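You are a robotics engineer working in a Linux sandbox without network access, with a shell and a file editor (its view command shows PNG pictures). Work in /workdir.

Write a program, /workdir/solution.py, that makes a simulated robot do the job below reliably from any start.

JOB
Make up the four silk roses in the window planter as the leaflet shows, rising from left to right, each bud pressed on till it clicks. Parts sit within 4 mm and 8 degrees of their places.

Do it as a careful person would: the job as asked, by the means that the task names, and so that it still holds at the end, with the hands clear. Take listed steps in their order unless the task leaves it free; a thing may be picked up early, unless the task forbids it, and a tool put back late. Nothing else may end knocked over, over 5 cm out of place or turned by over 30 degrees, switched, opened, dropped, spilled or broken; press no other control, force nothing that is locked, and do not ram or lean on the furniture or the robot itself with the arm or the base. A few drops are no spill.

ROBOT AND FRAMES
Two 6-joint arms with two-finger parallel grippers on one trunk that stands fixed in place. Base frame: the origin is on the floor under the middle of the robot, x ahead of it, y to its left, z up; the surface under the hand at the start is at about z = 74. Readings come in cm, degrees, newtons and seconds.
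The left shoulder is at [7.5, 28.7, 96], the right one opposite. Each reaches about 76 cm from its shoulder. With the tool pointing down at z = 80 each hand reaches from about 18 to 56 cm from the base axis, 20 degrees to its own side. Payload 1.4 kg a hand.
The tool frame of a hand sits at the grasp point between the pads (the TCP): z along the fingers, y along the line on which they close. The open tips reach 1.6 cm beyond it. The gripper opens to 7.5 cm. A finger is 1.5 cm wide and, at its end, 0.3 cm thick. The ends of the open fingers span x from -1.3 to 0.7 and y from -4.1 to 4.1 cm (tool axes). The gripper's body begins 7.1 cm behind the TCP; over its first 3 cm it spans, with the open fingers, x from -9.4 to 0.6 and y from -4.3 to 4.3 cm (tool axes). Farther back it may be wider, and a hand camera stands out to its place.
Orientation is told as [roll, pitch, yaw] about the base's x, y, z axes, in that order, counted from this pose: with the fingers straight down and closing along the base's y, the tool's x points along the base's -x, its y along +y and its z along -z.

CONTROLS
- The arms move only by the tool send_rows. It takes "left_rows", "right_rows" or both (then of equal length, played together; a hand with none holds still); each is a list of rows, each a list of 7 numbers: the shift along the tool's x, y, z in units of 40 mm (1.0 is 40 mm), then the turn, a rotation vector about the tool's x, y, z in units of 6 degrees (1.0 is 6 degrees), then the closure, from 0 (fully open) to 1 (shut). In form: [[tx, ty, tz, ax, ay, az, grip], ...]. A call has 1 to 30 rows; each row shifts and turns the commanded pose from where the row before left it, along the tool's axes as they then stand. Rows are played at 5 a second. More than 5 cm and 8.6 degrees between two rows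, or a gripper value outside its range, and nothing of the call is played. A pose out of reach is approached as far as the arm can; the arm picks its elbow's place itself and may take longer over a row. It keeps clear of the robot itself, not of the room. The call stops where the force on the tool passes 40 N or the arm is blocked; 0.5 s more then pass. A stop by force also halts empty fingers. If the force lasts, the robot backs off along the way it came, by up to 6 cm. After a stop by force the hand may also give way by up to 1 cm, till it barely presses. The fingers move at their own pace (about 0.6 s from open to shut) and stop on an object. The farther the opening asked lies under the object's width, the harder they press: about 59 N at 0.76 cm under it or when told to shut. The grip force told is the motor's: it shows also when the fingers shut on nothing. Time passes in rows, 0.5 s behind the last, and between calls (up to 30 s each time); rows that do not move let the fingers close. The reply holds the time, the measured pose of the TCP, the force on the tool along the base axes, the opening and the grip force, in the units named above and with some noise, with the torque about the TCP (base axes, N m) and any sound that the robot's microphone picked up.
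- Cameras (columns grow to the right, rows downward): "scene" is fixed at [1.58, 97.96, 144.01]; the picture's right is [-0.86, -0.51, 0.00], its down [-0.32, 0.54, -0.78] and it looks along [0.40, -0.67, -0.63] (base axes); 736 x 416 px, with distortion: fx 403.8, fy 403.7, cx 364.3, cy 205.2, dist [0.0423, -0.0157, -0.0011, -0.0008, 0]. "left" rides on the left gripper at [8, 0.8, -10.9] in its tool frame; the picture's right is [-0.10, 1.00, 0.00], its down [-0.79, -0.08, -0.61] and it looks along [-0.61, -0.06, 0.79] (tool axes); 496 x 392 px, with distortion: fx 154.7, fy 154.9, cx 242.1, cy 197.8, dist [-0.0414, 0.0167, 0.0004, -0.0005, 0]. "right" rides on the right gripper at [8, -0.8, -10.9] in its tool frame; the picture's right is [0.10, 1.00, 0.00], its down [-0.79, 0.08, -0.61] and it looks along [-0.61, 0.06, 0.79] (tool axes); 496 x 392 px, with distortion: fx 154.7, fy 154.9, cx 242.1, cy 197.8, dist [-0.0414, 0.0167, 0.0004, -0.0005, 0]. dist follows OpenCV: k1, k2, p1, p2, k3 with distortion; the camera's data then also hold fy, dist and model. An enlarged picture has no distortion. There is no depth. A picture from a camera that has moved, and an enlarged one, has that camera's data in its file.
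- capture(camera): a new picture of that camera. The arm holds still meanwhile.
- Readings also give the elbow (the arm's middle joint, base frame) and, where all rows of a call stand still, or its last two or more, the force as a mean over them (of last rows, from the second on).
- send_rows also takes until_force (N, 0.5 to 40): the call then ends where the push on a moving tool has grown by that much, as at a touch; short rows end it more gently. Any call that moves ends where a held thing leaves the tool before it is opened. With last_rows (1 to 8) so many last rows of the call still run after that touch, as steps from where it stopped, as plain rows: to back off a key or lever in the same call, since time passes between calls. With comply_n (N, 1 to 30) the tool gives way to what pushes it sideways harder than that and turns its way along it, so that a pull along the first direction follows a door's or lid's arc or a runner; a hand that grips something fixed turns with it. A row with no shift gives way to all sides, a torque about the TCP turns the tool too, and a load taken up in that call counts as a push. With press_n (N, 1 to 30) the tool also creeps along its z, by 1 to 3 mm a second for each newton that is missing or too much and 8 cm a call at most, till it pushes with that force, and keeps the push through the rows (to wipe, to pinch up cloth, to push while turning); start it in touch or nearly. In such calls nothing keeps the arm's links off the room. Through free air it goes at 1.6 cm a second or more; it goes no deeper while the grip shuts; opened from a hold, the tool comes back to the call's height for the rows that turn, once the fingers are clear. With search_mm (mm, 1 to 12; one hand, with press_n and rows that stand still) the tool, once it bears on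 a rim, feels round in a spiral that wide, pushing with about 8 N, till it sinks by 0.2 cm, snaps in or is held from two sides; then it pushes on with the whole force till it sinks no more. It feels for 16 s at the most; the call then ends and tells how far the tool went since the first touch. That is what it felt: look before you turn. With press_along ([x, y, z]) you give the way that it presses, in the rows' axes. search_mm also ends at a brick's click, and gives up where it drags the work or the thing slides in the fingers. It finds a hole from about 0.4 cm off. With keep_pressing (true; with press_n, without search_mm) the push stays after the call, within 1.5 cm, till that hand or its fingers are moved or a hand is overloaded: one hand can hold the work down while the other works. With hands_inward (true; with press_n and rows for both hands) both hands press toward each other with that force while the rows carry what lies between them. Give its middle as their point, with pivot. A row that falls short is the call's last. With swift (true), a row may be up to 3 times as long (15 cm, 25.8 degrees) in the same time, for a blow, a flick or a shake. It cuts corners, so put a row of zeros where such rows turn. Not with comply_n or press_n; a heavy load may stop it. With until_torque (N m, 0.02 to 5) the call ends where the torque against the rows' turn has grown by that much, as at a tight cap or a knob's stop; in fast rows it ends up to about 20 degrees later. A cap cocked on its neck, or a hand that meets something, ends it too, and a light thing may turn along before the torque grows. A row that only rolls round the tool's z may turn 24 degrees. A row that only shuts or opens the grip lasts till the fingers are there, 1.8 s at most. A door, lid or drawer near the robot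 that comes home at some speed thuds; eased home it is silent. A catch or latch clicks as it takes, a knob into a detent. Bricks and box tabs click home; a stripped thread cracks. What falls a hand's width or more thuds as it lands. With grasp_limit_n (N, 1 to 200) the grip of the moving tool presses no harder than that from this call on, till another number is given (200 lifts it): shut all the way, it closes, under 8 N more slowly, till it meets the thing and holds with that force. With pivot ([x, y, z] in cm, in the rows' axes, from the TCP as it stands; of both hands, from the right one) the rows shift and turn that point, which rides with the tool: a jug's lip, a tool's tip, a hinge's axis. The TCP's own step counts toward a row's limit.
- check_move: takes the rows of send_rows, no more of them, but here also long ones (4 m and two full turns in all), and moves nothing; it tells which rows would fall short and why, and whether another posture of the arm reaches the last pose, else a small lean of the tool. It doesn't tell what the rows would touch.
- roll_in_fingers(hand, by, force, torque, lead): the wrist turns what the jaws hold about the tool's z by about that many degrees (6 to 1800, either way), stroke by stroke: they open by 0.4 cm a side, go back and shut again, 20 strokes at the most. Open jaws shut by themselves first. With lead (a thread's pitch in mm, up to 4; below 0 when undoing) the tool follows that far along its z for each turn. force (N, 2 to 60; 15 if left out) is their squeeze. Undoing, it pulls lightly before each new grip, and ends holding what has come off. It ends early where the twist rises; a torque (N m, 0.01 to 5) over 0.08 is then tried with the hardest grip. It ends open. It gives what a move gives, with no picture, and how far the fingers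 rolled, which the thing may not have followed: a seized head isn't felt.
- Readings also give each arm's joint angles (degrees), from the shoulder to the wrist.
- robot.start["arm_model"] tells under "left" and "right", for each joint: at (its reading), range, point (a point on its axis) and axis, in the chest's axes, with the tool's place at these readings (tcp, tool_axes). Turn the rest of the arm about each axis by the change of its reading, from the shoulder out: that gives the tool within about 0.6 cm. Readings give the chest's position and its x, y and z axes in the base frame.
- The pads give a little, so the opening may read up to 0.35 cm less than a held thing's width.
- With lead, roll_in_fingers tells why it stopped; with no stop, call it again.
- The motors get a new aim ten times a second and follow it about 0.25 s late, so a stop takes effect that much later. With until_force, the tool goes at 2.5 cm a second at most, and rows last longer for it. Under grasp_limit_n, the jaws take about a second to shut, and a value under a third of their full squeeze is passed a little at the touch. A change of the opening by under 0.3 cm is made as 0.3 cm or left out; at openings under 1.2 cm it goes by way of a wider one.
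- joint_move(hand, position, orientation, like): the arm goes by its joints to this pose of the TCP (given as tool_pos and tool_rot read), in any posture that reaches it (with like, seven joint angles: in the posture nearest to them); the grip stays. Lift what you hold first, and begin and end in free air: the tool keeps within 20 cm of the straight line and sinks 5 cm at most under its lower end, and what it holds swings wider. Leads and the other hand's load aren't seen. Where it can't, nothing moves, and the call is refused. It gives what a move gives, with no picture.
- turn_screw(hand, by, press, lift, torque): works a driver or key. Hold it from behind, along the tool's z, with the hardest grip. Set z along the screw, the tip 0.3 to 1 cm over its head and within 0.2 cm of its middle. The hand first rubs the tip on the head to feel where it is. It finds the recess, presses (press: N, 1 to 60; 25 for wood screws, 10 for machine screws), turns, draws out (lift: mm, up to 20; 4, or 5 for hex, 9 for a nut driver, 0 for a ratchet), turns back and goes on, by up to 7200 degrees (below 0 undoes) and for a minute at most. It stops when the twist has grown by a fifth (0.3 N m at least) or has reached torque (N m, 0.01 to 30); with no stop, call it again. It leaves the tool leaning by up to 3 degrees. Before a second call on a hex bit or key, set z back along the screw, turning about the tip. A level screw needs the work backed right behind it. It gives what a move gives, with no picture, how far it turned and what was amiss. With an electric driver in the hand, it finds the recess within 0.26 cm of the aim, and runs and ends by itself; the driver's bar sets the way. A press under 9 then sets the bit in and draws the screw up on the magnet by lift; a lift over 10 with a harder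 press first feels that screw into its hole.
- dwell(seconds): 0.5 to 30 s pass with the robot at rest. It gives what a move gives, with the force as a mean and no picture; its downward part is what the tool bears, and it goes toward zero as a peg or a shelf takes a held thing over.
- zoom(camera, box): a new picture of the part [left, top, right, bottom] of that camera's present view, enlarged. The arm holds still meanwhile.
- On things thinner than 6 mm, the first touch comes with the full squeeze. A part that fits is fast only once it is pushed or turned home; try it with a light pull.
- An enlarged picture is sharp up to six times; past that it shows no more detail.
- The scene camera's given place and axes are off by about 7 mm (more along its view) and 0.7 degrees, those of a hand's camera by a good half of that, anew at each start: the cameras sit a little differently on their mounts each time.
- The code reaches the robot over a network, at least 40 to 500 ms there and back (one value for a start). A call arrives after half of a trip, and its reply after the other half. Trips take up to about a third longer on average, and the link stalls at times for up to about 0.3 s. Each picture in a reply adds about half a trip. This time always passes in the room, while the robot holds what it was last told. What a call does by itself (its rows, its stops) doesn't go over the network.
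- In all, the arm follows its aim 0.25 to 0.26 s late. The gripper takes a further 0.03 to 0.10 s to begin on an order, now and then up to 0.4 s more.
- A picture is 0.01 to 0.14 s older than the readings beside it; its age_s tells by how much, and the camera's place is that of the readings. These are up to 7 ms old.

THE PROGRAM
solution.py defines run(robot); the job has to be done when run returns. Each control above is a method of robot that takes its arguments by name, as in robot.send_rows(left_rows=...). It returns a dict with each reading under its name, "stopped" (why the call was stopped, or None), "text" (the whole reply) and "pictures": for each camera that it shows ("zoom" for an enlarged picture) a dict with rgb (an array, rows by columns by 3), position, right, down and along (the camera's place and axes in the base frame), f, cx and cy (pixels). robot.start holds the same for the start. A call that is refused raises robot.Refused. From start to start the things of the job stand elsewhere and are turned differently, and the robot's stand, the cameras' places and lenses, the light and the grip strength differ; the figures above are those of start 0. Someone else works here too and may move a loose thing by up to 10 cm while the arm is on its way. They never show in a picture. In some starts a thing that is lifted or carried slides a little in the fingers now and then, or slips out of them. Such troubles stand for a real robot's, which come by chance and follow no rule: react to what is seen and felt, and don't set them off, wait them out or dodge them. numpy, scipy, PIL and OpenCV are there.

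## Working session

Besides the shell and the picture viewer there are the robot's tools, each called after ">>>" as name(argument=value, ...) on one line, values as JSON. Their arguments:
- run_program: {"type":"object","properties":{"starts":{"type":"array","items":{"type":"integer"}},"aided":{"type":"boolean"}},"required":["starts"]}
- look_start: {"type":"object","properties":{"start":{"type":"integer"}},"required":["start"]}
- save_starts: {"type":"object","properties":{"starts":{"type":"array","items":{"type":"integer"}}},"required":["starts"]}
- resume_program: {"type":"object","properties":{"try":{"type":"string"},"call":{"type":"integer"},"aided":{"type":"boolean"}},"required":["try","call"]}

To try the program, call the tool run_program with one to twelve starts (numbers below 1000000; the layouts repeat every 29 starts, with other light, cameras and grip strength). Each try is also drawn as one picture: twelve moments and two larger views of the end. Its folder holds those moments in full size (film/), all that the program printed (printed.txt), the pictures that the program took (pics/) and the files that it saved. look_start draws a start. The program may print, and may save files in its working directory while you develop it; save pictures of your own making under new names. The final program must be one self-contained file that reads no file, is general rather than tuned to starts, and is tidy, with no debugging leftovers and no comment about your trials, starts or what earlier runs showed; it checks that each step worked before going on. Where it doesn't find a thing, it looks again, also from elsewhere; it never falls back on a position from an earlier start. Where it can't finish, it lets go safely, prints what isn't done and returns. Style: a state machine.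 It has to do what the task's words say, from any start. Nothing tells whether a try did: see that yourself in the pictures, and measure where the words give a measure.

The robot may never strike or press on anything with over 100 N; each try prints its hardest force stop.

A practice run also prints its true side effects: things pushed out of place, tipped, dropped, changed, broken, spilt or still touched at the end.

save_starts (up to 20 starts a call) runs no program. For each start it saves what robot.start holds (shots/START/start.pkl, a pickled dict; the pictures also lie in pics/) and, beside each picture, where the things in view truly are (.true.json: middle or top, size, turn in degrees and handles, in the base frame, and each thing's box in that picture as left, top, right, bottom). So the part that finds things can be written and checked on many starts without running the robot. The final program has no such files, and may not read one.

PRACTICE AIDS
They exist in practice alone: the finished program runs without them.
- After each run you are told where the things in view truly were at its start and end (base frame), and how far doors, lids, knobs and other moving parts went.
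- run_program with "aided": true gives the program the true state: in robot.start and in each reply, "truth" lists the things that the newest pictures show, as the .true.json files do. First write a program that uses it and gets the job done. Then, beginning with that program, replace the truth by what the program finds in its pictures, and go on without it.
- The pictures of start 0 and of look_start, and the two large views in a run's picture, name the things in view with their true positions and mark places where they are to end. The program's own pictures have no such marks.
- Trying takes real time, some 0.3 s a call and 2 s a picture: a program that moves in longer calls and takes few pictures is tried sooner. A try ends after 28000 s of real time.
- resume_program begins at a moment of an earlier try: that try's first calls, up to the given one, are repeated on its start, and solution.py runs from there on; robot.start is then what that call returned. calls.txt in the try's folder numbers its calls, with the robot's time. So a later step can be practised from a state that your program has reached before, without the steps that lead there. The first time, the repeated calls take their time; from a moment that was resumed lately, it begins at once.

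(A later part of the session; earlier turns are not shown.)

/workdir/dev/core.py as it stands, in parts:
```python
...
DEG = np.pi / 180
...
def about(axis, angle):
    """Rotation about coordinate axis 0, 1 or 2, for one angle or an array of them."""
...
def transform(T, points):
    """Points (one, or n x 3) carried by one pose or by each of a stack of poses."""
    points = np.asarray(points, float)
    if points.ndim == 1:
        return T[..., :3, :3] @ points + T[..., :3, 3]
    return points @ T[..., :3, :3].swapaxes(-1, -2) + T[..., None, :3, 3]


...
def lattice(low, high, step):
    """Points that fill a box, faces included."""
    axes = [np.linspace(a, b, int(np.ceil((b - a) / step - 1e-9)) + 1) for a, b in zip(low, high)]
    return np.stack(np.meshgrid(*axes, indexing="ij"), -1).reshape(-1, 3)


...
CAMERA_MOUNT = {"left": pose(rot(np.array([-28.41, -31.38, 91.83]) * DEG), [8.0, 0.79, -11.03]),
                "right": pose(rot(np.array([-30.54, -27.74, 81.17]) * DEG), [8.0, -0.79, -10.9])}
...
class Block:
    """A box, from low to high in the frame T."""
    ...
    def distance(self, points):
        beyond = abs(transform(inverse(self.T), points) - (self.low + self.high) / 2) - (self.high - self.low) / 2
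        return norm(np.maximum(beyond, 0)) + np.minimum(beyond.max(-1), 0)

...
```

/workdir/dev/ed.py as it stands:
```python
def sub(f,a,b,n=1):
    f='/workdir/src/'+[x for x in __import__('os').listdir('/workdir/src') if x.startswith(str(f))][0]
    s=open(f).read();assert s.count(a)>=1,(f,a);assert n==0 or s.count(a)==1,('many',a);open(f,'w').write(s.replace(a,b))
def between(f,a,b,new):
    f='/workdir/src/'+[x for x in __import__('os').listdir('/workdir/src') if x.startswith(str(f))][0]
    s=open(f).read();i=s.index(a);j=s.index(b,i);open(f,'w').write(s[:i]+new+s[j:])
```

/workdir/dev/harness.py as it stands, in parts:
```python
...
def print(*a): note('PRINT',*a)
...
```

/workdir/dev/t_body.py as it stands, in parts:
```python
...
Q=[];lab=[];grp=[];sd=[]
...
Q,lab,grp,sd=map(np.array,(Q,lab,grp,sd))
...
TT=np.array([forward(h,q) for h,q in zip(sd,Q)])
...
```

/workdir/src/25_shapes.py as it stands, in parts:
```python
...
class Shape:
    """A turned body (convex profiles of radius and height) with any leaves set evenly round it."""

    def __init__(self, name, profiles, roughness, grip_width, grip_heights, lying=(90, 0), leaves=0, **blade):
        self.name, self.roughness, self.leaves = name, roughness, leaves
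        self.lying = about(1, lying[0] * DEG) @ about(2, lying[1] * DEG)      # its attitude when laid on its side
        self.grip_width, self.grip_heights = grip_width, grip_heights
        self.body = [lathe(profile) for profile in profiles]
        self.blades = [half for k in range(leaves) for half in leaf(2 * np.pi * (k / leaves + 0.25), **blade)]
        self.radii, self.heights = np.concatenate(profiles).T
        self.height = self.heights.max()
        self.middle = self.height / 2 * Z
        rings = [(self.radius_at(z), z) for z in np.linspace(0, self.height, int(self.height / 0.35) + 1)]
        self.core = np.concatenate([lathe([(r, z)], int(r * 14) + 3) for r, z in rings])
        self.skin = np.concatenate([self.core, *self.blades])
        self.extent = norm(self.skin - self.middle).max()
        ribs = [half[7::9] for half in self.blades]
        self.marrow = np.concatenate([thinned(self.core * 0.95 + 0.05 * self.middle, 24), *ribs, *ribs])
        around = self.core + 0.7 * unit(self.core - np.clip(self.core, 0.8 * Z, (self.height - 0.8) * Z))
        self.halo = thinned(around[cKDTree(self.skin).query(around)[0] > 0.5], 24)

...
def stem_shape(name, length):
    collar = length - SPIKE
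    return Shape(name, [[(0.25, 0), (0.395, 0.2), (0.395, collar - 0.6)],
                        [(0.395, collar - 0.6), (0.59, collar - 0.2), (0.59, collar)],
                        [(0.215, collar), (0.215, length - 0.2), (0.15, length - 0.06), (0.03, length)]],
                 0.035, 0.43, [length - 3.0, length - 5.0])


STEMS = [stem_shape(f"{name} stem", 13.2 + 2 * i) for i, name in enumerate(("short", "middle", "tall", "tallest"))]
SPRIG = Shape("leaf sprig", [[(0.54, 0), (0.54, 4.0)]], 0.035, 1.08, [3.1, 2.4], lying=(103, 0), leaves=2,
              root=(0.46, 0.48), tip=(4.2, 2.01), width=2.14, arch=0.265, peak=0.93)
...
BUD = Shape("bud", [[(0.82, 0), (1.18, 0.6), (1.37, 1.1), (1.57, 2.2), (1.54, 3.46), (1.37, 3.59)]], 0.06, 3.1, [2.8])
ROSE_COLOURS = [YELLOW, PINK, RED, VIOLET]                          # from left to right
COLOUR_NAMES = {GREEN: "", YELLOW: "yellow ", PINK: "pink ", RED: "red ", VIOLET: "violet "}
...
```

View /workdir/pics/m.png

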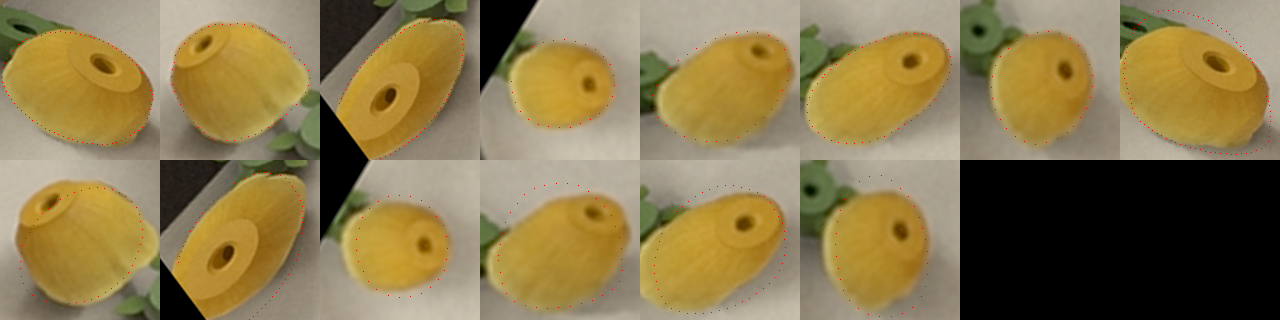

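```bash
cd /workdir && python - <<'E'
import sys;sys.path.insert(0,'dev');from ed import *
# shapes
sub(25,'''    def __init__(self, name, profiles, roughness, grip_width, grip_heights, lying=(90, 0), leaves=0, **blade):
        self.name, self.roughness, self.leaves = name, roughness, leaves
        self.lying = about(1, lying[0] * DEG) @ about(2, lying[1] * DEG)      # its attitude when laid on its side
        self.grip_width, self.grip_heights = grip_width, grip_heights
''','''    def __init__(self, name, profiles, grip_width, grip_heights, depth, gap=1.5, grip_force=25, roughness=0.035,
                 lying=(90, 0), leaves=0, **blade):
        self.name, self.roughness, self.leaves = name, roughness, leaves
        self.grip_width, self.grip_heights, self.grip_force = grip_width, grip_heights, grip_force
        self.open_width = grip_width + 1.6
        self.depth = depth               # how far its foot goes past the stem's tip or the socket's rim
        self.hover = depth + gap         # how high over its seat it is lined up
        self.lying = about(1, lying[0] * DEG) @ about(2, lying[1] * DEG)      # its attitude when laid on its side
''')
sub(25,'''                 0.035, 0.43, [length - 3.0, length - 5.0])''','''                 grip_width=0.43, grip_heights=[length - 3.0, length - 5.0], depth=3.6)''')
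between(25,'SPRIG = Shape(','ROSE_COLOURS =','''SPRIG = Shape("leaf sprig", [[(0.54, 0), (0.54, 4.0)]], grip_width=1.08, grip_heights=[3.1, 2.4], depth=7.4,
              lying=(103, 0), leaves=2, root=(0.46, 0.48), tip=(4.2, 2.01), width=2.14, arch=0.265, peak=0.93)
CALYX = Shape("calyx", [[(0.6, 0), (0.88, 0.35), (0.9, 1.6)]],
              grip_width=3.3, grip_heights=[1.25], depth=3.4, grip_force=15,
              lying=(90, 18), leaves=5, root=(0.9, 1.39), tip=(1.8, 1.17), width=0.55, arch=0.04, peak=0.65)
RING = Shape("petal ring", [[(0.95, 0), (2.03, 0.6), (2.56, 1.1), (2.8, 2.15), (2.57, 2.39)]],
             grip_width=5.6, grip_heights=[2.0], depth=1.8, grip_force=12, roughness=0.1)
BUD = Shape("bud", [[(0.82, 0), (1.18, 0.6), (1.37, 1.1), (1.57, 2.2), (1.54, 3.46), (1.37, 3.59)]],
            grip_width=3.1, grip_heights=[2.8], depth=1.1, gap=3.8, grip_force=50, roughness=0.06)
''')
E
cat dev/ed.py; grep -n "ROSE_COLOURS =" -B2 -A12 src/25_shapes.py | cut -c1-100
```

```text
def sub(f,a,b,n=1):
    f='/workdir/src/'+[x for x in __import__('os').listdir('/workdir/src') if x.startswith(str(f))][0]
    s=open(f).read();assert s.count(a)>=1,(f,a);assert n==0 or s.count(a)==1,('many',a);open(f,'w').write(s.replace(a,b))
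def between(f,a,b,new):
    f='/workdir/src/'+[x for x in __import__('os').listdir('/workdir/src') if x.startswith(str(f))][0]
    s=open(f).read();i=s.index(a);j=s.index(b,i);open(f,'w').write(s[:i]+new+s[j:])
90-BUD = Shape("bud", [[(0.82, 0), (1.18, 0.6), (1.37, 1.1), (1.57, 2.2), (1.54, 3.46), (1.37, 3.59)
91-            grip_width=3.1, grip_heights=[2.8], depth=1.1, gap=3.8, grip_force=50, roughness=0.06
92:ROSE_COLOURS = [YELLOW, PINK, RED, VIOLET]                          # from left to right
93-COLOUR_NAMES = {GREEN: "", YELLOW: "yellow ", PINK: "pink ", RED: "red ", VIOLET: "violet "}
94-
95-PLANTER_HALF = np.array([16.0, 4.0])
96-SOCKETS = np.array([[x, 0.0, 5.0] for x in (-12, -4, 4, 12)])       # from left to right
97-SOCKET_RIMS = [Piece(lathe([(0.9, -0.14), (0.9, 0)]) + socket, YELLOW, 0.04) for socket in SOCKET
98-SOCKET_DEPTH = 3.6
99-SEATS = {SPRIG: SPIKE, CALYX: 3.2, RING: 1.6, BUD: 1.0}             # how far each part's foot si
100-LEAF_HEADING = 50 * DEG                                             # a sprig's turn against the
101-RACK_HALF = np.array([9.0, 3.0])
102-RACK_HOLES = np.array([[x, 0.0, 0.8] for x in (-6.75, -2.25, 2.25, 6.75)])
103-TRAY_HALVES = np.array([(13.2, 2.6), (12.3, 2.6), (10.9, 3.05)])
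104-PLANTER_HEIGHT, RACK_HEIGHT, TRAY_HEIGHT, PIN_HEIGHT = 5.0, 3.5, 1.2, 1.1
```

```bash
cd /workdir/dev && cat > t_body3.py <<'E'
from t_body import *
from scipy.optimize import minimize
plate=Block(np.eye(4),[-20,-42.4,79.5],[15.46,42.4,84.76])
g=plate.distance(C)-rad-0.98;others=np.delete(g,[55,56,57,58,*range(59,66)],1).min(1)
m=(others>0.6)&(g[:,58]<2.5)&(Q[:,2]<138*DEG)
cam=np.array([T@CAMERA_MOUNT[h] for T,h in zip(TT[m],sd[m])]);L=lab[m];print(m.sum(),L.sum())
u=lattice([0,0,0],[1,1,1],.25)
def gap(p): return plate.distance(transform(cam,p[:3]+u*(p[3:]-p[:3]))).min(1)-0.98
p0=np.array([-1,-1,-1.5,1,1,.2])
r=minimize(lambda p:np.log1p(np.logaddexp(0,gap(p)*(2*L-1)/0.15)).sum()+0.2*((p-p0)**2).sum(),p0,method='Powell');print(r.x,r.fun)
G=gap(r.x);print(np.sort(G[L==0])[:10],np.sort(G[L==1])[-10:])
def gap(p): return plate.distance(transform(TT[m],p[:3]))-p[3]-0.98
r=minimize(lambda p:np.log1p(np.logaddexp(0,gap(p)*(2*L-1)/0.15)).sum(),[8.6,0,-11.8,1.5],method='Powell');print(r.x,r.fun)
G=gap(r.x);print(np.sort(G[L==0])[:10],np.sort(G[L==1])[-10:])
E
python t_body3.py; python - <<'E'
import cv2,numpy as np
a=cv2.imread('/workdir/runs/014_start0/film/'+sorted(__import__('os').listdir('/workdir/runs/014_start0/film'))[6]);print(a.shape)
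b=cv2.imread('/workdir/runs/014_start0/film/'+sorted(__import__('os').listdir('/workdir/runs/014_start0/film'))[11])
h,w=a.shape[:2]
cv2.imwrite('/workdir/pics/m.png',np.hstack([cv2.resize(x[int(.3*h):int(.8*h),int(.5*w):int(.8*w)],(600,560),interpolation=cv2.INTER_CUBIC) for x in (a,b)]))
E
```

```text
204 74
[-1.2  -1.01 -1.94  1.22  1.22 -0.2 ] 28.35623710658453
[-0.11 -0.11 -0.05 -0.02 -0.    0.01  0.05  0.08  0.09  0.12] [-0.05 -0.05 -0.04  0.01  0.03  0.11  0.32  0.76  2.79  2.86]
[  8.67   0.18 -11.88   1.4 ] 35.39238591382376
[-0.16 -0.15 -0.13 -0.11 -0.09 -0.07 -0.06 -0.03 -0.02 -0.01] [0.1  0.12 0.14 0.16 0.19 0.47 0.54 0.66 2.6  2.65]
(400, 640, 3)
```

View /workdir/pics/m.png

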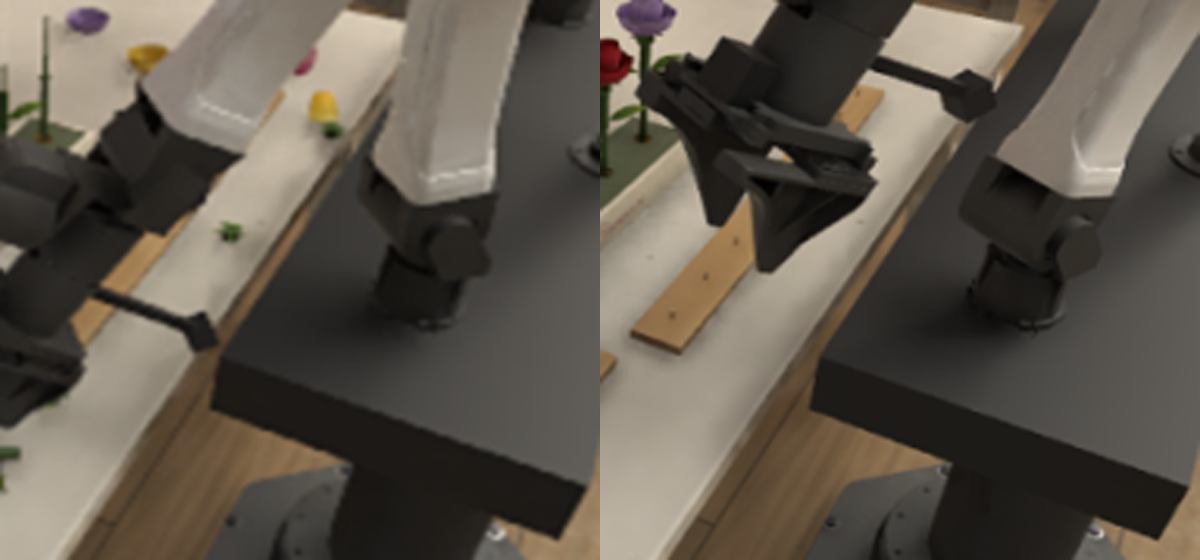

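```bash
cd /workdir && wc -l src/*.py && cat src/00_head.py src/10_geom.py src/20_view.py src/25_shapes.py
```

```text
    21 src/00_head.py
   232 src/10_geom.py
   130 src/20_view.py
   263 src/25_shapes.py
   144 src/30_calib.py
   377 src/50_world.py
   156 src/60_arm.py
   248 src/70_plan.py
   417 src/80_job.py
  1988 total
"""Makes up the planter of four silk roses with two arms.

The robot first calibrates its arms from its own pictures and maps the table. A state machine
then takes the parts in the leaflet's order (stems, sprigs, calyxes, petal rings, buds), sets each
in its place by sight and touch, and checks it before it goes on. Parts that lie the wrong way up,
or out of reach of the hand that fits them, are first set down and taken anew.

Lengths are in cm and angles in radians; poses are 4 x 4 matrices in the base frame.
"""
import copy
import functools
import itertools
from dataclasses import dataclass, replace
from enum import Enum, auto

import cv2
import numpy as np
from scipy import ndimage
from scipy.spatial import cKDTree
from scipy.spatial.transform import Rotation

# ---------------------------------------------------------------------------------------------
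# Geometry
# ---------------------------------------------------------------------------------------------

DEG = np.pi / 180
X, Y, Z = np.eye(3)
TABLE_Z = 74.0
TOOL_DOWN = np.diag([-1.0, 1.0, -1.0])


def norm(v):
    return np.sqrt(np.einsum("...i,...i", v, v))


def unit(v):
    return np.asarray(v, float) / (norm(v)[..., None] + 1e-12)


def angle_between(a, b):
    return np.arccos(np.clip((unit(a) * unit(b)).sum(-1), -1, 1))


def wrapped(angle):
    return (angle + np.pi) % (2 * np.pi) - np.pi


def rot(vector):
    return cv2.Rodrigues(np.asarray(vector, float))[0]


def rotvec(R):
    return Rotation.from_matrix(R).as_rotvec()


def about(axis, angle):
    """Rotation about coordinate axis 0, 1 or 2, for one angle or an array of them."""
    i, j = (axis + 1) % 3, (axis + 2) % 3
    R = np.zeros(np.shape(angle) + (3, 3))
    R[..., axis, axis] = 1
    R[..., i, i] = R[..., j, j] = np.cos(angle)
    R[..., j, i] = np.sin(angle)
    R[..., i, j] = -R[..., j, i]
    return R


def swing(a, b):
    """The smallest rotation that takes direction a to direction b."""
    axis = np.cross(a, b)
    if norm(axis) < 1e-9:
        axis = np.cross(a, [0.6, 0.8, 0.1])
    return rot(unit(axis) * angle_between(a, b))


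def pose(R, p):
    T = np.zeros(np.broadcast_shapes(np.shape(R)[:-2], np.shape(p)[:-1]) + (4, 4))
    T[..., :3, :3], T[..., :3, 3], T[..., 3, 3] = R, p, 1
    return T


def inverse(T):
    R = T[..., :3, :3].swapaxes(-1, -2)
    return pose(R, -(R @ T[..., :3, 3:])[..., 0])


def shifted(T, by):
    return pose(T[..., :3, :3], T[..., :3, 3] + by)


def transform(T, points):
    """Points (one, or n x 3) carried by one pose or by each of a stack of poses."""
    points = np.asarray(points, float)
    if points.ndim == 1:
        return T[..., :3, :3] @ points + T[..., :3, 3]
    return points @ T[..., :3, :3].swapaxes(-1, -2) + T[..., None, :3, 3]


def straight(A, B, step=1.0, turn=5 * DEG):
    """Poses along the straight way from A to B, without A."""
    shift, spin = B[:3, 3] - A[:3, 3], rotvec(A[:3, :3].T @ B[:3, :3])
    n = int(max(norm(shift) / step, norm(spin) / turn)) + 1
    return np.array([pose(A[:3, :3] @ rot(spin * s), A[:3, 3] + shift * s)
                     for s in np.arange(1, n + 1) / n])


def lattice(low, high, step):
    """Points that fill a box, faces included."""
    axes = [np.linspace(a, b, int(np.ceil((b - a) / step - 1e-9)) + 1) for a, b in zip(low, high)]
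    return np.stack(np.meshgrid(*axes, indexing="ij"), -1).reshape(-1, 3)


def corners(low, high):
    return np.array(list(itertools.product(*zip(low, high))), float)


def thinned(points, count):
    """So many of the points, spread as widely as can be, beginning with the first."""
    chosen, distance = [0], np.full(len(points), np.inf)
    while len(chosen) < min(count, len(points)):
        distance = np.minimum(distance, norm(points - points[chosen[-1]]))
        chosen.append(distance.argmax())
    return points[chosen]


def lathe(profile, sides=32):
    """Circles about z, from (radius, height) pairs."""
    a = np.arange(sides) * 2 * np.pi / sides
    return np.concatenate([np.c_[r * np.cos(a), r * np.sin(a), np.full(sides, z)] for r, z in profile])


# ---------------------------------------------------------------------------------------------
# The arms: kinematics, and the errors between the motors' readings and the true hand
# ---------------------------------------------------------------------------------------------

SHOULDER = {"left": np.array([6.0, 30.0, 96.0]), "right": np.array([6.0, -30.0, 96.0])}
UPPER_ARM, FOREARM, FOREARM_BEND, WRIST_LINK, SHOULDER_LINK = 26.4, 25.23, 13.76 * DEG, 7.4, 2.0
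WRIST_TO_TCP = np.array([4.4, 0.0, 16.63])
# Joints: azimuth, shoulder, elbow, wrist pitch, wrist swing, roll.
JOINT_LOW = np.array([-140, -88, 32, -88, -88, -118]) * DEG
JOINT_HIGH = np.array([140, 118, 175, 88, 88, 118]) * DEG
JOINT_USUAL = np.array([0, 10, 90, 60, 0, 0]) * DEG
CAMERA_MOUNT = {"left": pose(rot(np.array([-28.41, -31.38, 91.83]) * DEG), [8.0, 0.79, -11.03]),
                "right": pose(rot(np.array([-30.54, -27.74, 81.17]) * DEG), [8.0, -0.79, -10.9])}


def link_frames(side, q, flaws=np.tile(np.eye(4), (5, 1, 1))):
    """Poses at the shoulder, the elbow, the wrist's two pivots and the TCP."""
    q = np.moveaxis(q, -1, 0)
    base = pose(np.eye(3), SHOULDER[side]) @ flaws[0] @ pose(about(2, q[0]), np.zeros(3))
    shoulder = base @ flaws[1] @ pose(about(1, q[1]), SHOULDER_LINK * X)
    elbow = shoulder @ pose(about(1, q[2] - FOREARM_BEND), UPPER_ARM * Z) @ flaws[2]
    pitch = elbow @ pose(about(1, q[3] + FOREARM_BEND), FOREARM * Z) @ flaws[3]
    wrist = pitch @ pose(about(0, q[4]), WRIST_LINK * Z) @ flaws[4] @ pose(about(2, q[5]), np.zeros(3))
    return shoulder, elbow, pitch, wrist, wrist @ pose(np.eye(3), WRIST_TO_TCP)


def forward(side, q):
    return link_frames(side, q)[-1]


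def joints_for(side, T):
    """Joint angles for TCP poses; the elbow comes out straight where a pose is out of reach."""
    R = T[..., :3, :3]
    w = T[..., :3, 3] - R @ WRIST_TO_TCP - SHOULDER[side]
    azimuth = np.arctan2(w[..., 1], w[..., 0])
    M = about(2, -azimuth) @ R
    pitch = np.arctan2(M[..., 0, 2], M[..., 2, 2]) % (2 * np.pi)
    out = norm(w[..., :2]) - SHOULDER_LINK - WRIST_LINK * np.sin(pitch)
    up = w[..., 2] - WRIST_LINK * np.cos(pitch)
    c = np.clip((out ** 2 + up ** 2 - UPPER_ARM ** 2 - FOREARM ** 2) / (2 * UPPER_ARM * FOREARM), -1, 1)
    bend = np.arccos(c)
    shoulder = np.arctan2(out, up) - np.arctan2(FOREARM * np.sin(bend), UPPER_ARM + FOREARM * c)
    elbow = bend + FOREARM_BEND
    return np.stack([azimuth, shoulder, elbow, pitch - shoulder - elbow,
                     -np.arcsin(np.clip(M[..., 1, 2], -1, 1)), np.arctan2(M[..., 1, 0], M[..., 1, 1])], -1)


def gravity_torques(side, q):
    """Rough torques (N m) of the links' weights about the joints."""
    shoulder, elbow, pitch, wrist, _ = link_frames(side, q)
    joints = [(shoulder, 1), (elbow, 1), (pitch, 1), (pitch @ pose(np.eye(3), WRIST_LINK * Z), 0), (wrist, 2)]
    weights = [(13.7, transform(shoulder, UPPER_ARM / 2 * Z)), (9.8, transform(elbow, FOREARM / 2 * Z)),
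               (4.6, transform(pitch, WRIST_LINK / 2 * Z)), (3.9, transform(wrist, 2 * Z)),
               (6.9, transform(wrist, [-0.5, 0, 8]))]
    torques = np.zeros(np.shape(q))
    for j, (frame, axis) in enumerate(joints):
        moment = sum(newtons * (centre - frame[..., :3, 3]) for newtons, centre in weights[j:])
        torques[..., j + 1] = (np.cross(Z, moment) * frame[..., :3, axis]).sum(-1) / 100
    return torques


class ArmModel:
    """Where the hand and its camera truly are, given the joint angles that the motors read."""

    # Rows of six: the joints' offsets, sag per N m, play and gain; then turn and shift of the camera,
    # of the arm's base and of its four links.
    USUAL = np.r_[np.zeros(6), np.array([0, 0.04, 0.12, 0.22, 0.35, 0]) * DEG,
                  np.array([0, 0, 0, 0.12, 0.15, 0.3]) * DEG, np.zeros(42)]
    SPREAD = np.r_[np.array([0.5, 0.6, 0.6, 3, 3, 3]) * DEG, np.array([1e-3, 0.03, 0.08, 0.2, 0.4, 1e-3]) * DEG,
                   np.array([1e-3, 0.03, 1e-3, 0.08, 0.12, 0.15]) * DEG, [0.002, 0.002, 0.003, 0.003, 0.006, 0.002],
                   np.repeat([0.35 * DEG, 0.35, 0.3 * DEG, 1.0] + [0.12 * DEG, 0.06] * 4, 3)]

    def __init__(self, side):
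        self.side = side
        self.fingers = np.eye(4)         # the TCP as the camera shows it, in the modelled TCP's frame
        self.white = np.ones(3)          # the table's colour in this hand's camera
        self.set_errors(self.USUAL)

    def set_errors(self, errors):
        self.errors = errors
        camera, *self.flaws = [pose(rot(row[:3]), row[3:]) for row in errors[24:].reshape(-1, 6)]
        self.mount = CAMERA_MOUNT[self.side] @ camera

    def move_world(self, T):
        """Carries everything that this model tells along by the rigid motion T."""
        base = pose(np.eye(3), SHOULDER[self.side])
        flaw = inverse(base) @ T @ base @ self.flaws[0]
        self.set_errors(np.r_[self.errors[:30], rotvec(flaw[:3, :3]), flaw[:3, 3], self.errors[36:]])

    def flange(self, q):
        offset, sag, play, gain = self.errors[:24].reshape(4, 6)
        load = gravity_torques(self.side, q)
        true = q + offset + sag * load + play * np.tanh(load / 0.05) + gain * (q - JOINT_USUAL)
        return link_frames(self.side, true, self.flaws)[-1]

    def tool(self, q):
        return self.flange(q) @ self.fingers

    def camera(self, q):
        return self.flange(q) @ self.mount

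    def camera_in_tool(self):
        return inverse(self.fingers) @ self.mount

    def posture(self, T):
        """The arm's true joint angles, roughly, with the hand truly at T."""
        return joints_for(self.side, shifted(T, -self.flaws[0][:3, 3]))

    def joints(self, T):
        """The readings at which the hand is truly at T."""
        goal = self.posture(T)
        q = goal - self.errors[:6]
        for _ in range(3):
            q = q + goal - self.posture(self.tool(q))
        return q

    def slack(self, T):
        """Angle left to the nearest joint limit at true poses T; negative where out of reach."""
        true = self.posture(T)
        q = true - self.errors[:6]
        return np.minimum(np.minimum(q - JOINT_LOW, JOINT_HIGH - q).min(-1), true[..., 2] - JOINT_LOW[2])


# ---------------------------------------------------------------------------------------------
# Pictures
# ---------------------------------------------------------------------------------------------

FULL_OPEN = 7.5
# Sections through a finger: tool z, its x from and to, its thickness. First all that it fills,
# then its tip as the hand's camera sees it.
FINGER_SECTIONS = [(1.6, -0.55, 0.58, 0.33), (-0.8, -2.7, 0.58, 1.1), (-2.9, -5.0, 0.58, 2.5),
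                   (-4.6, -9.3, 0.58, 4.0), (-7.0, -9.3, 0.58, 4.0)]
TIP_SECTIONS = [(1.6, -0.47, 0.55, 0.27), (-0.85, -2.48, 0.55, 0.76), (-2.9, -5.0, 0.55, 1.54)]
PLAIN, GREEN, YELLOW, PINK, RED, VIOLET, WOOD, PALE, DARK, HIDDEN = range(10)
# Hue from and to (degrees), saturation from and to, once the table has been made grey.
COLOUR_RANGES = {WOOD: (18, 40, 0.24, 0.62), PALE: (50, 76, 0.14, 0.42), YELLOW: (39, 58, 0.42, 1.01),
                 GREEN: (72, 160, 0.2, 1.01), PINK: (-50, -11, 0.22, 1.01), RED: (-11, 10, 0.5, 1.01),
                 VIOLET: (-130, -60, 0.17, 1.01)}


def finger_pieces(opening, sections):
    pieces = []
    for sign in (-1, 1):
        cuts = [[(x, sign * (opening / 2 + y), z) for x in (x0, x1) for y in (0, thick)]
                for z, x0, x1, thick in sections]
        pieces += [np.array(a + b) for a, b in zip(cuts, cuts[1:])]
    return pieces


def gripper_pieces(opening):
    """The fingers and the gripper's body as convex pieces in the tool frame."""
    return [corners([-9.4, -5.0, -9.0], [0.6, 5.0, -6.3]), corners([-7.4, -3.0, -15.0], [-1.4, 3.0, -9.0]),
            *finger_pieces(opening, FINGER_SECTIONS)]


def camera_pose(picture):
    u, _, v = np.linalg.svd(np.array([picture["right"], picture["down"], picture["along"]]).T)
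    return pose(u @ v, picture["position"])


class View:
    """An enlarged picture from a hand's camera; other_hand is the other arm's model, joints and opening."""

    def __init__(self, model, picture, opening, other_hand):
        self.model, self.opening, self.other_hand = model, opening, other_hand
        self.rgb = np.ascontiguousarray(picture["rgb"], np.uint8)
        self.f, self.centre = picture["f"], np.array([picture["cx"], picture["cy"]])
        self.K = np.array([[self.f, 0, self.centre[0]], [0, self.f, self.centre[1]], [0, 0, 1]])
        self.size = np.array(self.rgb.shape[1::-1])
        self.q = joints_for(model.side, camera_pose(picture) @ inverse(CAMERA_MOUNT[model.side]))
        self.refresh()

    def refresh(self):
        """Works out the camera's pose and each pixel's colour class from the arm's present model."""
        self.T = self.model.camera(self.q)
        self.eye, self.tool = self.T[:3, 3], self.model.tool(self.q)
        balanced = cv2.GaussianBlur(self.rgb.astype(np.float32), (0, 0), 0.8) / self.model.white.astype(np.float32)
        hue, saturation, value = cv2.split(cv2.cvtColor(balanced, cv2.COLOR_RGB2HSV))
        hue = (hue + 180) % 360 - 180
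        self.labels = np.zeros(hue.shape, np.uint8)
        for colour, (h0, h1, s0, s1) in COLOUR_RANGES.items():
            self.labels[(hue >= h0) & (hue < h1) & (saturation >= s0) & (saturation < s1)] = colour
        self.labels[(hue >= 26) & (hue < 40) & (saturation >= 0.62)] = YELLOW
        self.labels[saturation * value < 6] = PLAIN
        model, q, opening = self.other_hand
        hands = ((self.tool, self.opening), (model.tool(q), opening))
        self.hide([transform(T, piece) for T, width in hands for piece in gripper_pieces(width)])

    def hide(self, pieces, spare=()):
        margin = 2 * int(self.f / 250) + 3
        covered = cv2.dilate(self.silhouette(pieces), np.ones((margin, margin))) > 0
        if spare:
            covered &= cv2.dilate(np.isin(self.labels, spare).astype(np.uint8), np.ones((15, 15))) == 0
        self.labels = np.where(covered, HIDDEN, self.labels)

    def without(self, pieces, spare=()):
        """A copy in which nothing counts that lies before or behind the convex pieces, but the spared colours."""
        view = copy.copy(self)
        view.hide(pieces, spare)
        return view

    def with_brass(self):
        """A copy in which all shades of brass count as yellow."""
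        view = copy.copy(self)
        view.labels = np.where(self.labels == WOOD, YELLOW, self.labels)
        return view

    def thickened(self, colour, pixels):
        """A copy in which the colour reaches so many pixels farther."""
        view = copy.copy(self)
        near = cv2.distanceTransform((self.labels != colour).astype(np.uint8), cv2.DIST_L2, 3) < pixels + 0.4
< truncated lines 353-391 >
...ixels), 1, shift=3)
        return mask


# ---------------------------------------------------------------------------------------------
# The kit's parts. Each has its origin at the middle of its foot and z along its hole.
# ---------------------------------------------------------------------------------------------

@dataclass
class Piece:
    """A convex piece of a thing, its colour, and how far its true outline may be from this one."""
    points: np.ndarray
    colour: int
    roughness: float


def above(pieces, height):
    """What shows of an upright thing's pieces above a height."""
    return [Piece(np.maximum(piece.points, [-np.inf, -np.inf, height]), piece.colour, piece.roughness)
            for piece in pieces if piece.points[:, 2].max() > height + 0.1]


def leaf(heading, root, tip, width, arch, peak):
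    """A blade from root to tip (each radius and height), as two convex halves."""
    s = np.linspace(0, 1, 11)[:, None]
    root, tip = np.array([root[0], 0, root[1]]), np.array([tip[0], 0, tip[1]])
    face = np.cross(unit(tip - root), Y)
    rib = root + s * (tip - root) + arch * 4 * s * (1 - s) * face
    half = (width / 2 * np.sin(np.pi * s ** peak) + 0.02) * Y
    blade = np.stack([rib - half, rib - 0.04 * face, rib + half], 1) @ about(2, heading).T
    return [blade[:6].reshape(-1, 3), blade[5:].reshape(-1, 3)]


class Shape:
    """A turned body (convex profiles of radius and height) with any leaves set evenly round it."""

    def __init__(self, name, profiles, grip_width, grip_heights, depth, gap=1.5, grip_force=25, roughness=0.035,
                 lying=(90, 0), leaves=0, **blade):
        self.name, self.roughness, self.leaves = name, roughness, leaves
        self.grip_width, self.grip_heights, self.grip_force = grip_width, grip_heights, grip_force
        self.open_width = grip_width + 1.6
        self.depth = depth               # how far its foot goes past the stem's tip or the socket's rim
        self.hover = depth + gap         # how high over its seat it is lined up
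        self.lying = about(1, lying[0] * DEG) @ about(2, lying[1] * DEG)      # its attitude when laid on its side
        self.body = [lathe(profile) for profile in profiles]
        self.blades = [half for k in range(leaves) for half in leaf(2 * np.pi * (k / leaves + 0.25), **blade)]
        self.radii, self.heights = np.concatenate(profiles).T
        self.height = self.heights.max()
        self.middle = self.height / 2 * Z
        rings = [(self.radius_at(z), z) for z in np.linspace(0, self.height, int(self.height / 0.35) + 1)]
        self.core = np.concatenate([lathe([(r, z)], int(r * 14) + 3) for r, z in rings])
        self.skin = np.concatenate([self.core, *self.blades])
        self.extent = norm(self.skin - self.middle).max()
        ribs = [half[7::9] for half in self.blades]
        self.marrow = np.concatenate([thinned(self.core * 0.95 + 0.05 * self.middle, 24), *ribs, *ribs])
        around = self.core + 0.7 * unit(self.core - np.clip(self.core, 0.8 * Z, (self.height - 0.8) * Z))
        self.halo = thinned(around[cKDTree(self.skin).query(around)[0] > 0.5], 24)

    def radius_at(self, z):
        return np.interp(z, self.heights, self.radii)

    def pieces(self, colour, T=np.eye(4)):
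        return ([Piece(transform(T, points), colour, self.roughness) for points in self.body]
                + [Piece(transform(T, points), colour, 0.07) for points in self.blades])

    def attitudes(self):
        """Rotations that cover every way in which it can lie."""
        step = np.pi / np.ceil(np.pi / min(1.3 / self.extent, 18 * DEG))
        spins = np.arange(0, 2 * np.pi / self.leaves, step) if self.leaves else [0]
        angles = [(heading, tilt, spin) for tilt in np.arange(0, np.pi + 0.01, step) for spin in spins
                  for heading in np.linspace(0, 2 * np.pi, int(2 * np.pi * abs(np.sin(tilt)) / step) + 2)[:-1]]
        return Rotation.from_euler("ZYZ", angles).as_matrix()


SPIKE = 7.2                              # a stem's thin end, from its collar to its tip


def stem_shape(name, length):
    collar = length - SPIKE
    return Shape(name, [[(0.25, 0), (0.395, 0.2), (0.395, collar - 0.6)],
                        [(0.395, collar - 0.6), (0.59, collar - 0.2), (0.59, collar)],
                        [(0.215, collar), (0.215, length - 0.2), (0.15, length - 0.06), (0.03, length)]],
                 grip_width=0.43, grip_heights=[length - 3.0, length - 5.0], depth=3.6)


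STEMS = [stem_shape(f"{name} stem", 13.2 + 2 * i) for i, name in enumerate(("short", "middle", "tall", "tallest"))]
SPRIG = Shape("leaf sprig", [[(0.54, 0), (0.54, 4.0)]], grip_width=1.08, grip_heights=[3.1, 2.4], depth=7.4,
              lying=(103, 0), leaves=2, root=(0.46, 0.48), tip=(4.2, 2.01), width=2.14, arch=0.265, peak=0.93)
CALYX = Shape("calyx", [[(0.6, 0), (0.88, 0.35), (0.9, 1.6)]],
              grip_width=3.3, grip_heights=[1.25], depth=3.4, grip_force=15,
              lying=(90, 18), leaves=5, root=(0.9, 1.39), tip=(1.8, 1.17), width=0.55, arch=0.04, peak=0.65)
RING = Shape("petal ring", [[(0.95, 0), (2.03, 0.6), (2.56, 1.1), (2.8, 2.15), (2.57, 2.39)]],
             grip_width=5.6, grip_heights=[2.0], depth=1.8, grip_force=12, roughness=0.1)
BUD = Shape("bud", [[(0.82, 0), (1.18, 0.6), (1.37, 1.1), (1.57, 2.2), (1.54, 3.46), (1.37, 3.59)]],
            grip_width=3.1, grip_heights=[2.8], depth=1.1, gap=3.8, grip_force=50, roughness=0.06)
ROSE_COLOURS = [YELLOW, PINK, RED, VIOLET]                          # from left to right
COLOUR_NAMES = {GREEN: "", YELLOW: "yellow ", PINK: "pink ", RED: "red ", VIOLET: "violet "}

PLANTER_HALF = np.array([16.0, 4.0])
SOCKETS = np.array([[x, 0.0, 5.0] for x in (-12, -4, 4, 12)])       # from left to right
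SOCKET_RIMS = [Piece(lathe([(0.9, -0.14), (0.9, 0)]) + socket, YELLOW, 0.04) for socket in SOCKETS]
SOCKET_DEPTH = 3.6
SEATS = {SPRIG: SPIKE, CALYX: 3.2, RING: 1.6, BUD: 1.0}             # how far each part's foot sits below the tip
LEAF_HEADING = 50 * DEG                                             # a sprig's turn against the planter
RACK_HALF = np.array([9.0, 3.0])
RACK_HOLES = np.array([[x, 0.0, 0.8] for x in (-6.75, -2.25, 2.25, 6.75)])
TRAY_HALVES = np.array([(13.2, 2.6), (12.3, 2.6), (10.9, 3.05)])
PLANTER_HEIGHT, RACK_HEIGHT, TRAY_HEIGHT, PIN_HEIGHT = 5.0, 3.5, 1.2, 1.1


# ---------------------------------------------------------------------------------------------
# Fitting a thing's outline to pictures
# ---------------------------------------------------------------------------------------------

def outline(view, pieces, T):
    """Points on the visible outline of the pieces at T, their outward normals in the picture, and their piece."""
    placed = [transform(T, piece.points) for piece in pieces]
    points, normals, owners = [np.zeros((0, 3))], [np.zeros((0, 2))], [np.zeros(0, int)]
    for index, piece in enumerate(placed):
        pixels = view.project(piece)
        if view.depth(piece).min() < 2 or (pixels.max(0) < 0).any() or (pixels.min(0) > view.size).any():
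            continue
        hull = cv2.convexHull(pixels.astype(np.float32), returnPoints=False).ravel()
        following = np.r_[hull[1:], hull[0]]
        edges = pixels[following] - pixels[hull]
        ends = np.cumsum(norm(edges))
        along = np.arange(1.0, ends[-1], 3.0)
        edge = np.searchsorted(ends, along)
        back = ((ends[edge] - along) / norm(edges)[edge])[:, None]
        points.append(piece[hull[edge]] * back + piece[following[edge]] * (1 - back))
        normals.append(edges[edge, ::-1] * [1, -1])
        owners.append(np.full(len(edge), index))
    points, normals, owners = map(np.concatenate, (points, normals, owners))
    pixels, normals = view.project(points), unit(normals)
    beyond = pixels + 2.5 * normals
    seen = view.contains(pixels, 4) & (view.lookup(view.silhouette(placed), beyond, 0) == 0)
    for spots in (beyond, pixels - 2.5 * normals):
        seen &= view.lookup(view.labels, spots, HIDDEN) != HIDDEN
    return points[seen], normals[seen], owners[seen]


def edge_offsets(view, pixels, normals, colours, reach):
    """How far out along each normal its colour ends (pixels), and whether it does so within reach."""
    steps = np.arange(-reach - 4, reach + 5)
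    labels = view.lookup(view.labels, pixels[:, None] + normals[:, None] * steps[:, None], HIDDEN)
    own = labels == colours[:, None]
    inside, outside = np.cumsum(own, 1), np.cumsum(~own & (labels != HIDDEN), 1)
    places = steps[3:-3] + 0.5
    clarity = np.minimum(inside[:, 3:-3] - inside[:, :-6], outside[:, 6:] - outside[:, 3:-3])
    best = (clarity - 1.5 * abs(places) / (reach + 2)).argmax(1)
    fine = places[best, None] + np.arange(-4, 4.1, 0.5)
    spots = (pixels[:, None] + normals[:, None] * fine[..., None]).astype(np.float32)
    profile = cv2.remap(view.rgb, spots[..., 0], spots[..., 1], cv2.INTER_LINEAR, borderMode=cv2.BORDER_REPLICATE)
    change = ndimage.gaussian_filter1d(profile.astype(float), 1.2, axis=1, order=1, mode="nearest")
    slope = (change * unit(change[:, 5:13].sum(1, keepdims=True))).sum(-1)
    weight = np.maximum(slope - 0.6 * slope.max(1, keepdims=True), 0) + 1e-9
    return (fine * weight).sum(1) / weight.sum(1), clarity[np.arange(len(best)), best] >= 2


@dataclass
class Fit:
    T: np.ndarray
    found: np.ndarray                    # for each view, the length of outline that lies on an edge
    sought: np.ndarray                   # for each view, the length of outline in sight
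    doubt: float                         # how far off its place may still be

    @property
    def agreement(self):
        return self.found.sum() / (self.sought.sum() + 0.5)

    @property
    def merit(self):
        return self.found.sum() * self.agreement ** 3


def fit_outline(pieces, T, views, spread, slack=0.6, steps=7, blur=0.03):
    """Moves pose T till the pieces' outline lies on edges in the views, sought up to slack away.

    spread tells how far T may be off: three turns about its own axes, then three shifts along the base's.
    blur tells how well the views agree with each other.
    """
    pivot = np.concatenate([piece.points for piece in pieces]).mean(0)
    colours, roughness = np.array([(piece.colour, piece.roughness) for piece in pieces]).T
    start, prior = T, np.diag(np.asarray(spread, float) ** -2)
    for step in range(steps):
        search = max(slack * 0.7 ** step, 0.1)
        centre, R = transform(T, pivot), T[:3, :3]
        H = prior.copy()
        g = -prior @ np.r_[rotvec(start[:3, :3].T @ R), centre - transform(start, pivot)]
        lengths = np.zeros((2, len(views)))
        for k, view in enumerate(views):
            points, normals, owners = outline(view, pieces, T)
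            if len(points) < 5:
                continue
            pixels = view.project(points)
            outward = np.c_[normals, -(normals * (pixels - view.centre)).sum(1) / view.f] @ view.T[:3, :3].T
            pixel, outward = view.depth(points) / view.f / norm(outward), unit(outward)
            noise = np.sqrt(roughness[owners] ** 2 + (0.5 * pixel) ** 2 + blur ** 2)
            reach = int(max(search, 2 * noise.max()) / np.median(pixel)) + 1
            offsets, found = edge_offsets(view, pixels, normals, colours[owners], reach)
            gaps = offsets * pixel
            weight = found / noise ** 2 / (1 + (gaps / np.maximum(2 * noise, search / 2)) ** 2) ** 2
            weight *= min(1.0, 20 / len(points))
            J = np.c_[np.cross(points - centre, outward) @ R, outward]
            H += J.T @ (J * weight[:, None])
            g += J.T @ (weight * gaps)
            lengths[:, k] = 3 * (pixel * found / (1 + (gaps / noise / 2) ** 4)).sum(), 3 * pixel.sum()
        move = np.linalg.solve(H, g)
        R = R @ rot(move[:3])
        T = pose(R, centre + move[3:] - R @ pivot)
    return Fit(T, *lengths, np.sqrt(np.linalg.eigvalsh(np.linalg.inv(H)[3:, 3:])[-1]))


def locate(pieces, T, view, turns=(1e-4, 1e-4, 1e-4), reach=1.6):
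    """Fits the pieces to one view, after trying all shifts up to reach across the line of sight."""
    points, normals, owners = outline(view, pieces, T)
    if len(points) > 5:
        points, normals, owners = (values[::len(values) // 150 + 1] for values in (points, normals, owners))
        colours, roughness = np.array([(piece.colour, piece.roughness) for piece in pieces])[owners].T
        shifts = lattice([-reach, -reach, 0], [reach, reach, 0], 0.1) @ swing(Z, points.mean(0) - view.eye).T
        pixels = view.project(points + shifts[:, None])
        band = normals * ((0.1 + roughness) * view.f / view.depth(points))[:, None]
        inner, outer = (view.lookup(view.labels, pixels + side * band, HIDDEN) for side in (-1, 1))
        scores = ((inner == colours) & (outer != colours) & (outer != HIDDEN)).mean(1)
        T = shifted(T, shifts[(scores - 0.08 * (norm(shifts) / reach) ** 2).argmax()])
    return fit_outline(pieces, T, [view], [*turns, 0.15, 0.15, 0.15], slack=0.4)


def measure(pieces, T, views, spread):
    """The pose of the pieces, as placed in the first view and turned in all; None if a view doesn't show them."""
    middle = np.concatenate([piece.points for piece in pieces]).mean(0)
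    views = [copy.copy(view) for view in views]
    for view in views:
        fit = locate(pieces, T, view, spread[:3])
        note(' see', fit, transform(fit.T - T, middle))  #DEV
        if fit.agreement < 0.4:
            return None
        if view is views[0]:
            T = shifted(T, transform(fit.T - T, middle))
        else:
            view.eye = view.eye - transform(fit.T - T, middle)
    fit = fit_outline(pieces, T, views, spread, slack=0.5)
    note(' measure', fit)  #DEV
    return fit.T


def offset_between(pieces, views, others, other_views):
    """How much farther than thought the other pieces lie from the first, or None if that can't be seen.

    Both are found in each picture, so that an error in its camera's place drops out.
    """
    directions, offsets = [], []
    middle = np.concatenate([piece.points for piece in others]).mean(0)
    for view, other_view in zip(views, other_views):
        fits = locate(pieces, np.eye(4), view), locate(others, np.eye(4), other_view)
        note(' pair', *fits, fits[0].T[:3, 3], fits[1].T[:3, 3], 'sight', middle - view.eye)  #DEV
        if any(fit.agreement < 0.4 for fit in fits):
            return None
        level = unit(np.cross(middle - view.eye, Z))
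        for direction in (level, 0.35 * np.cross(level, unit(middle - view.eye))):
            directions.append(direction)
            offsets.append(direction @ (fits[1].T - fits[0].T)[:3, 3])
    offset = np.linalg.lstsq(directions, offsets, rcond=None)[0]
    note(' offset', offset, 'res', norm(directions @ offset - offsets))  #DEV
    return offset if norm(directions @ offset - offsets) < 0.15 else None
```

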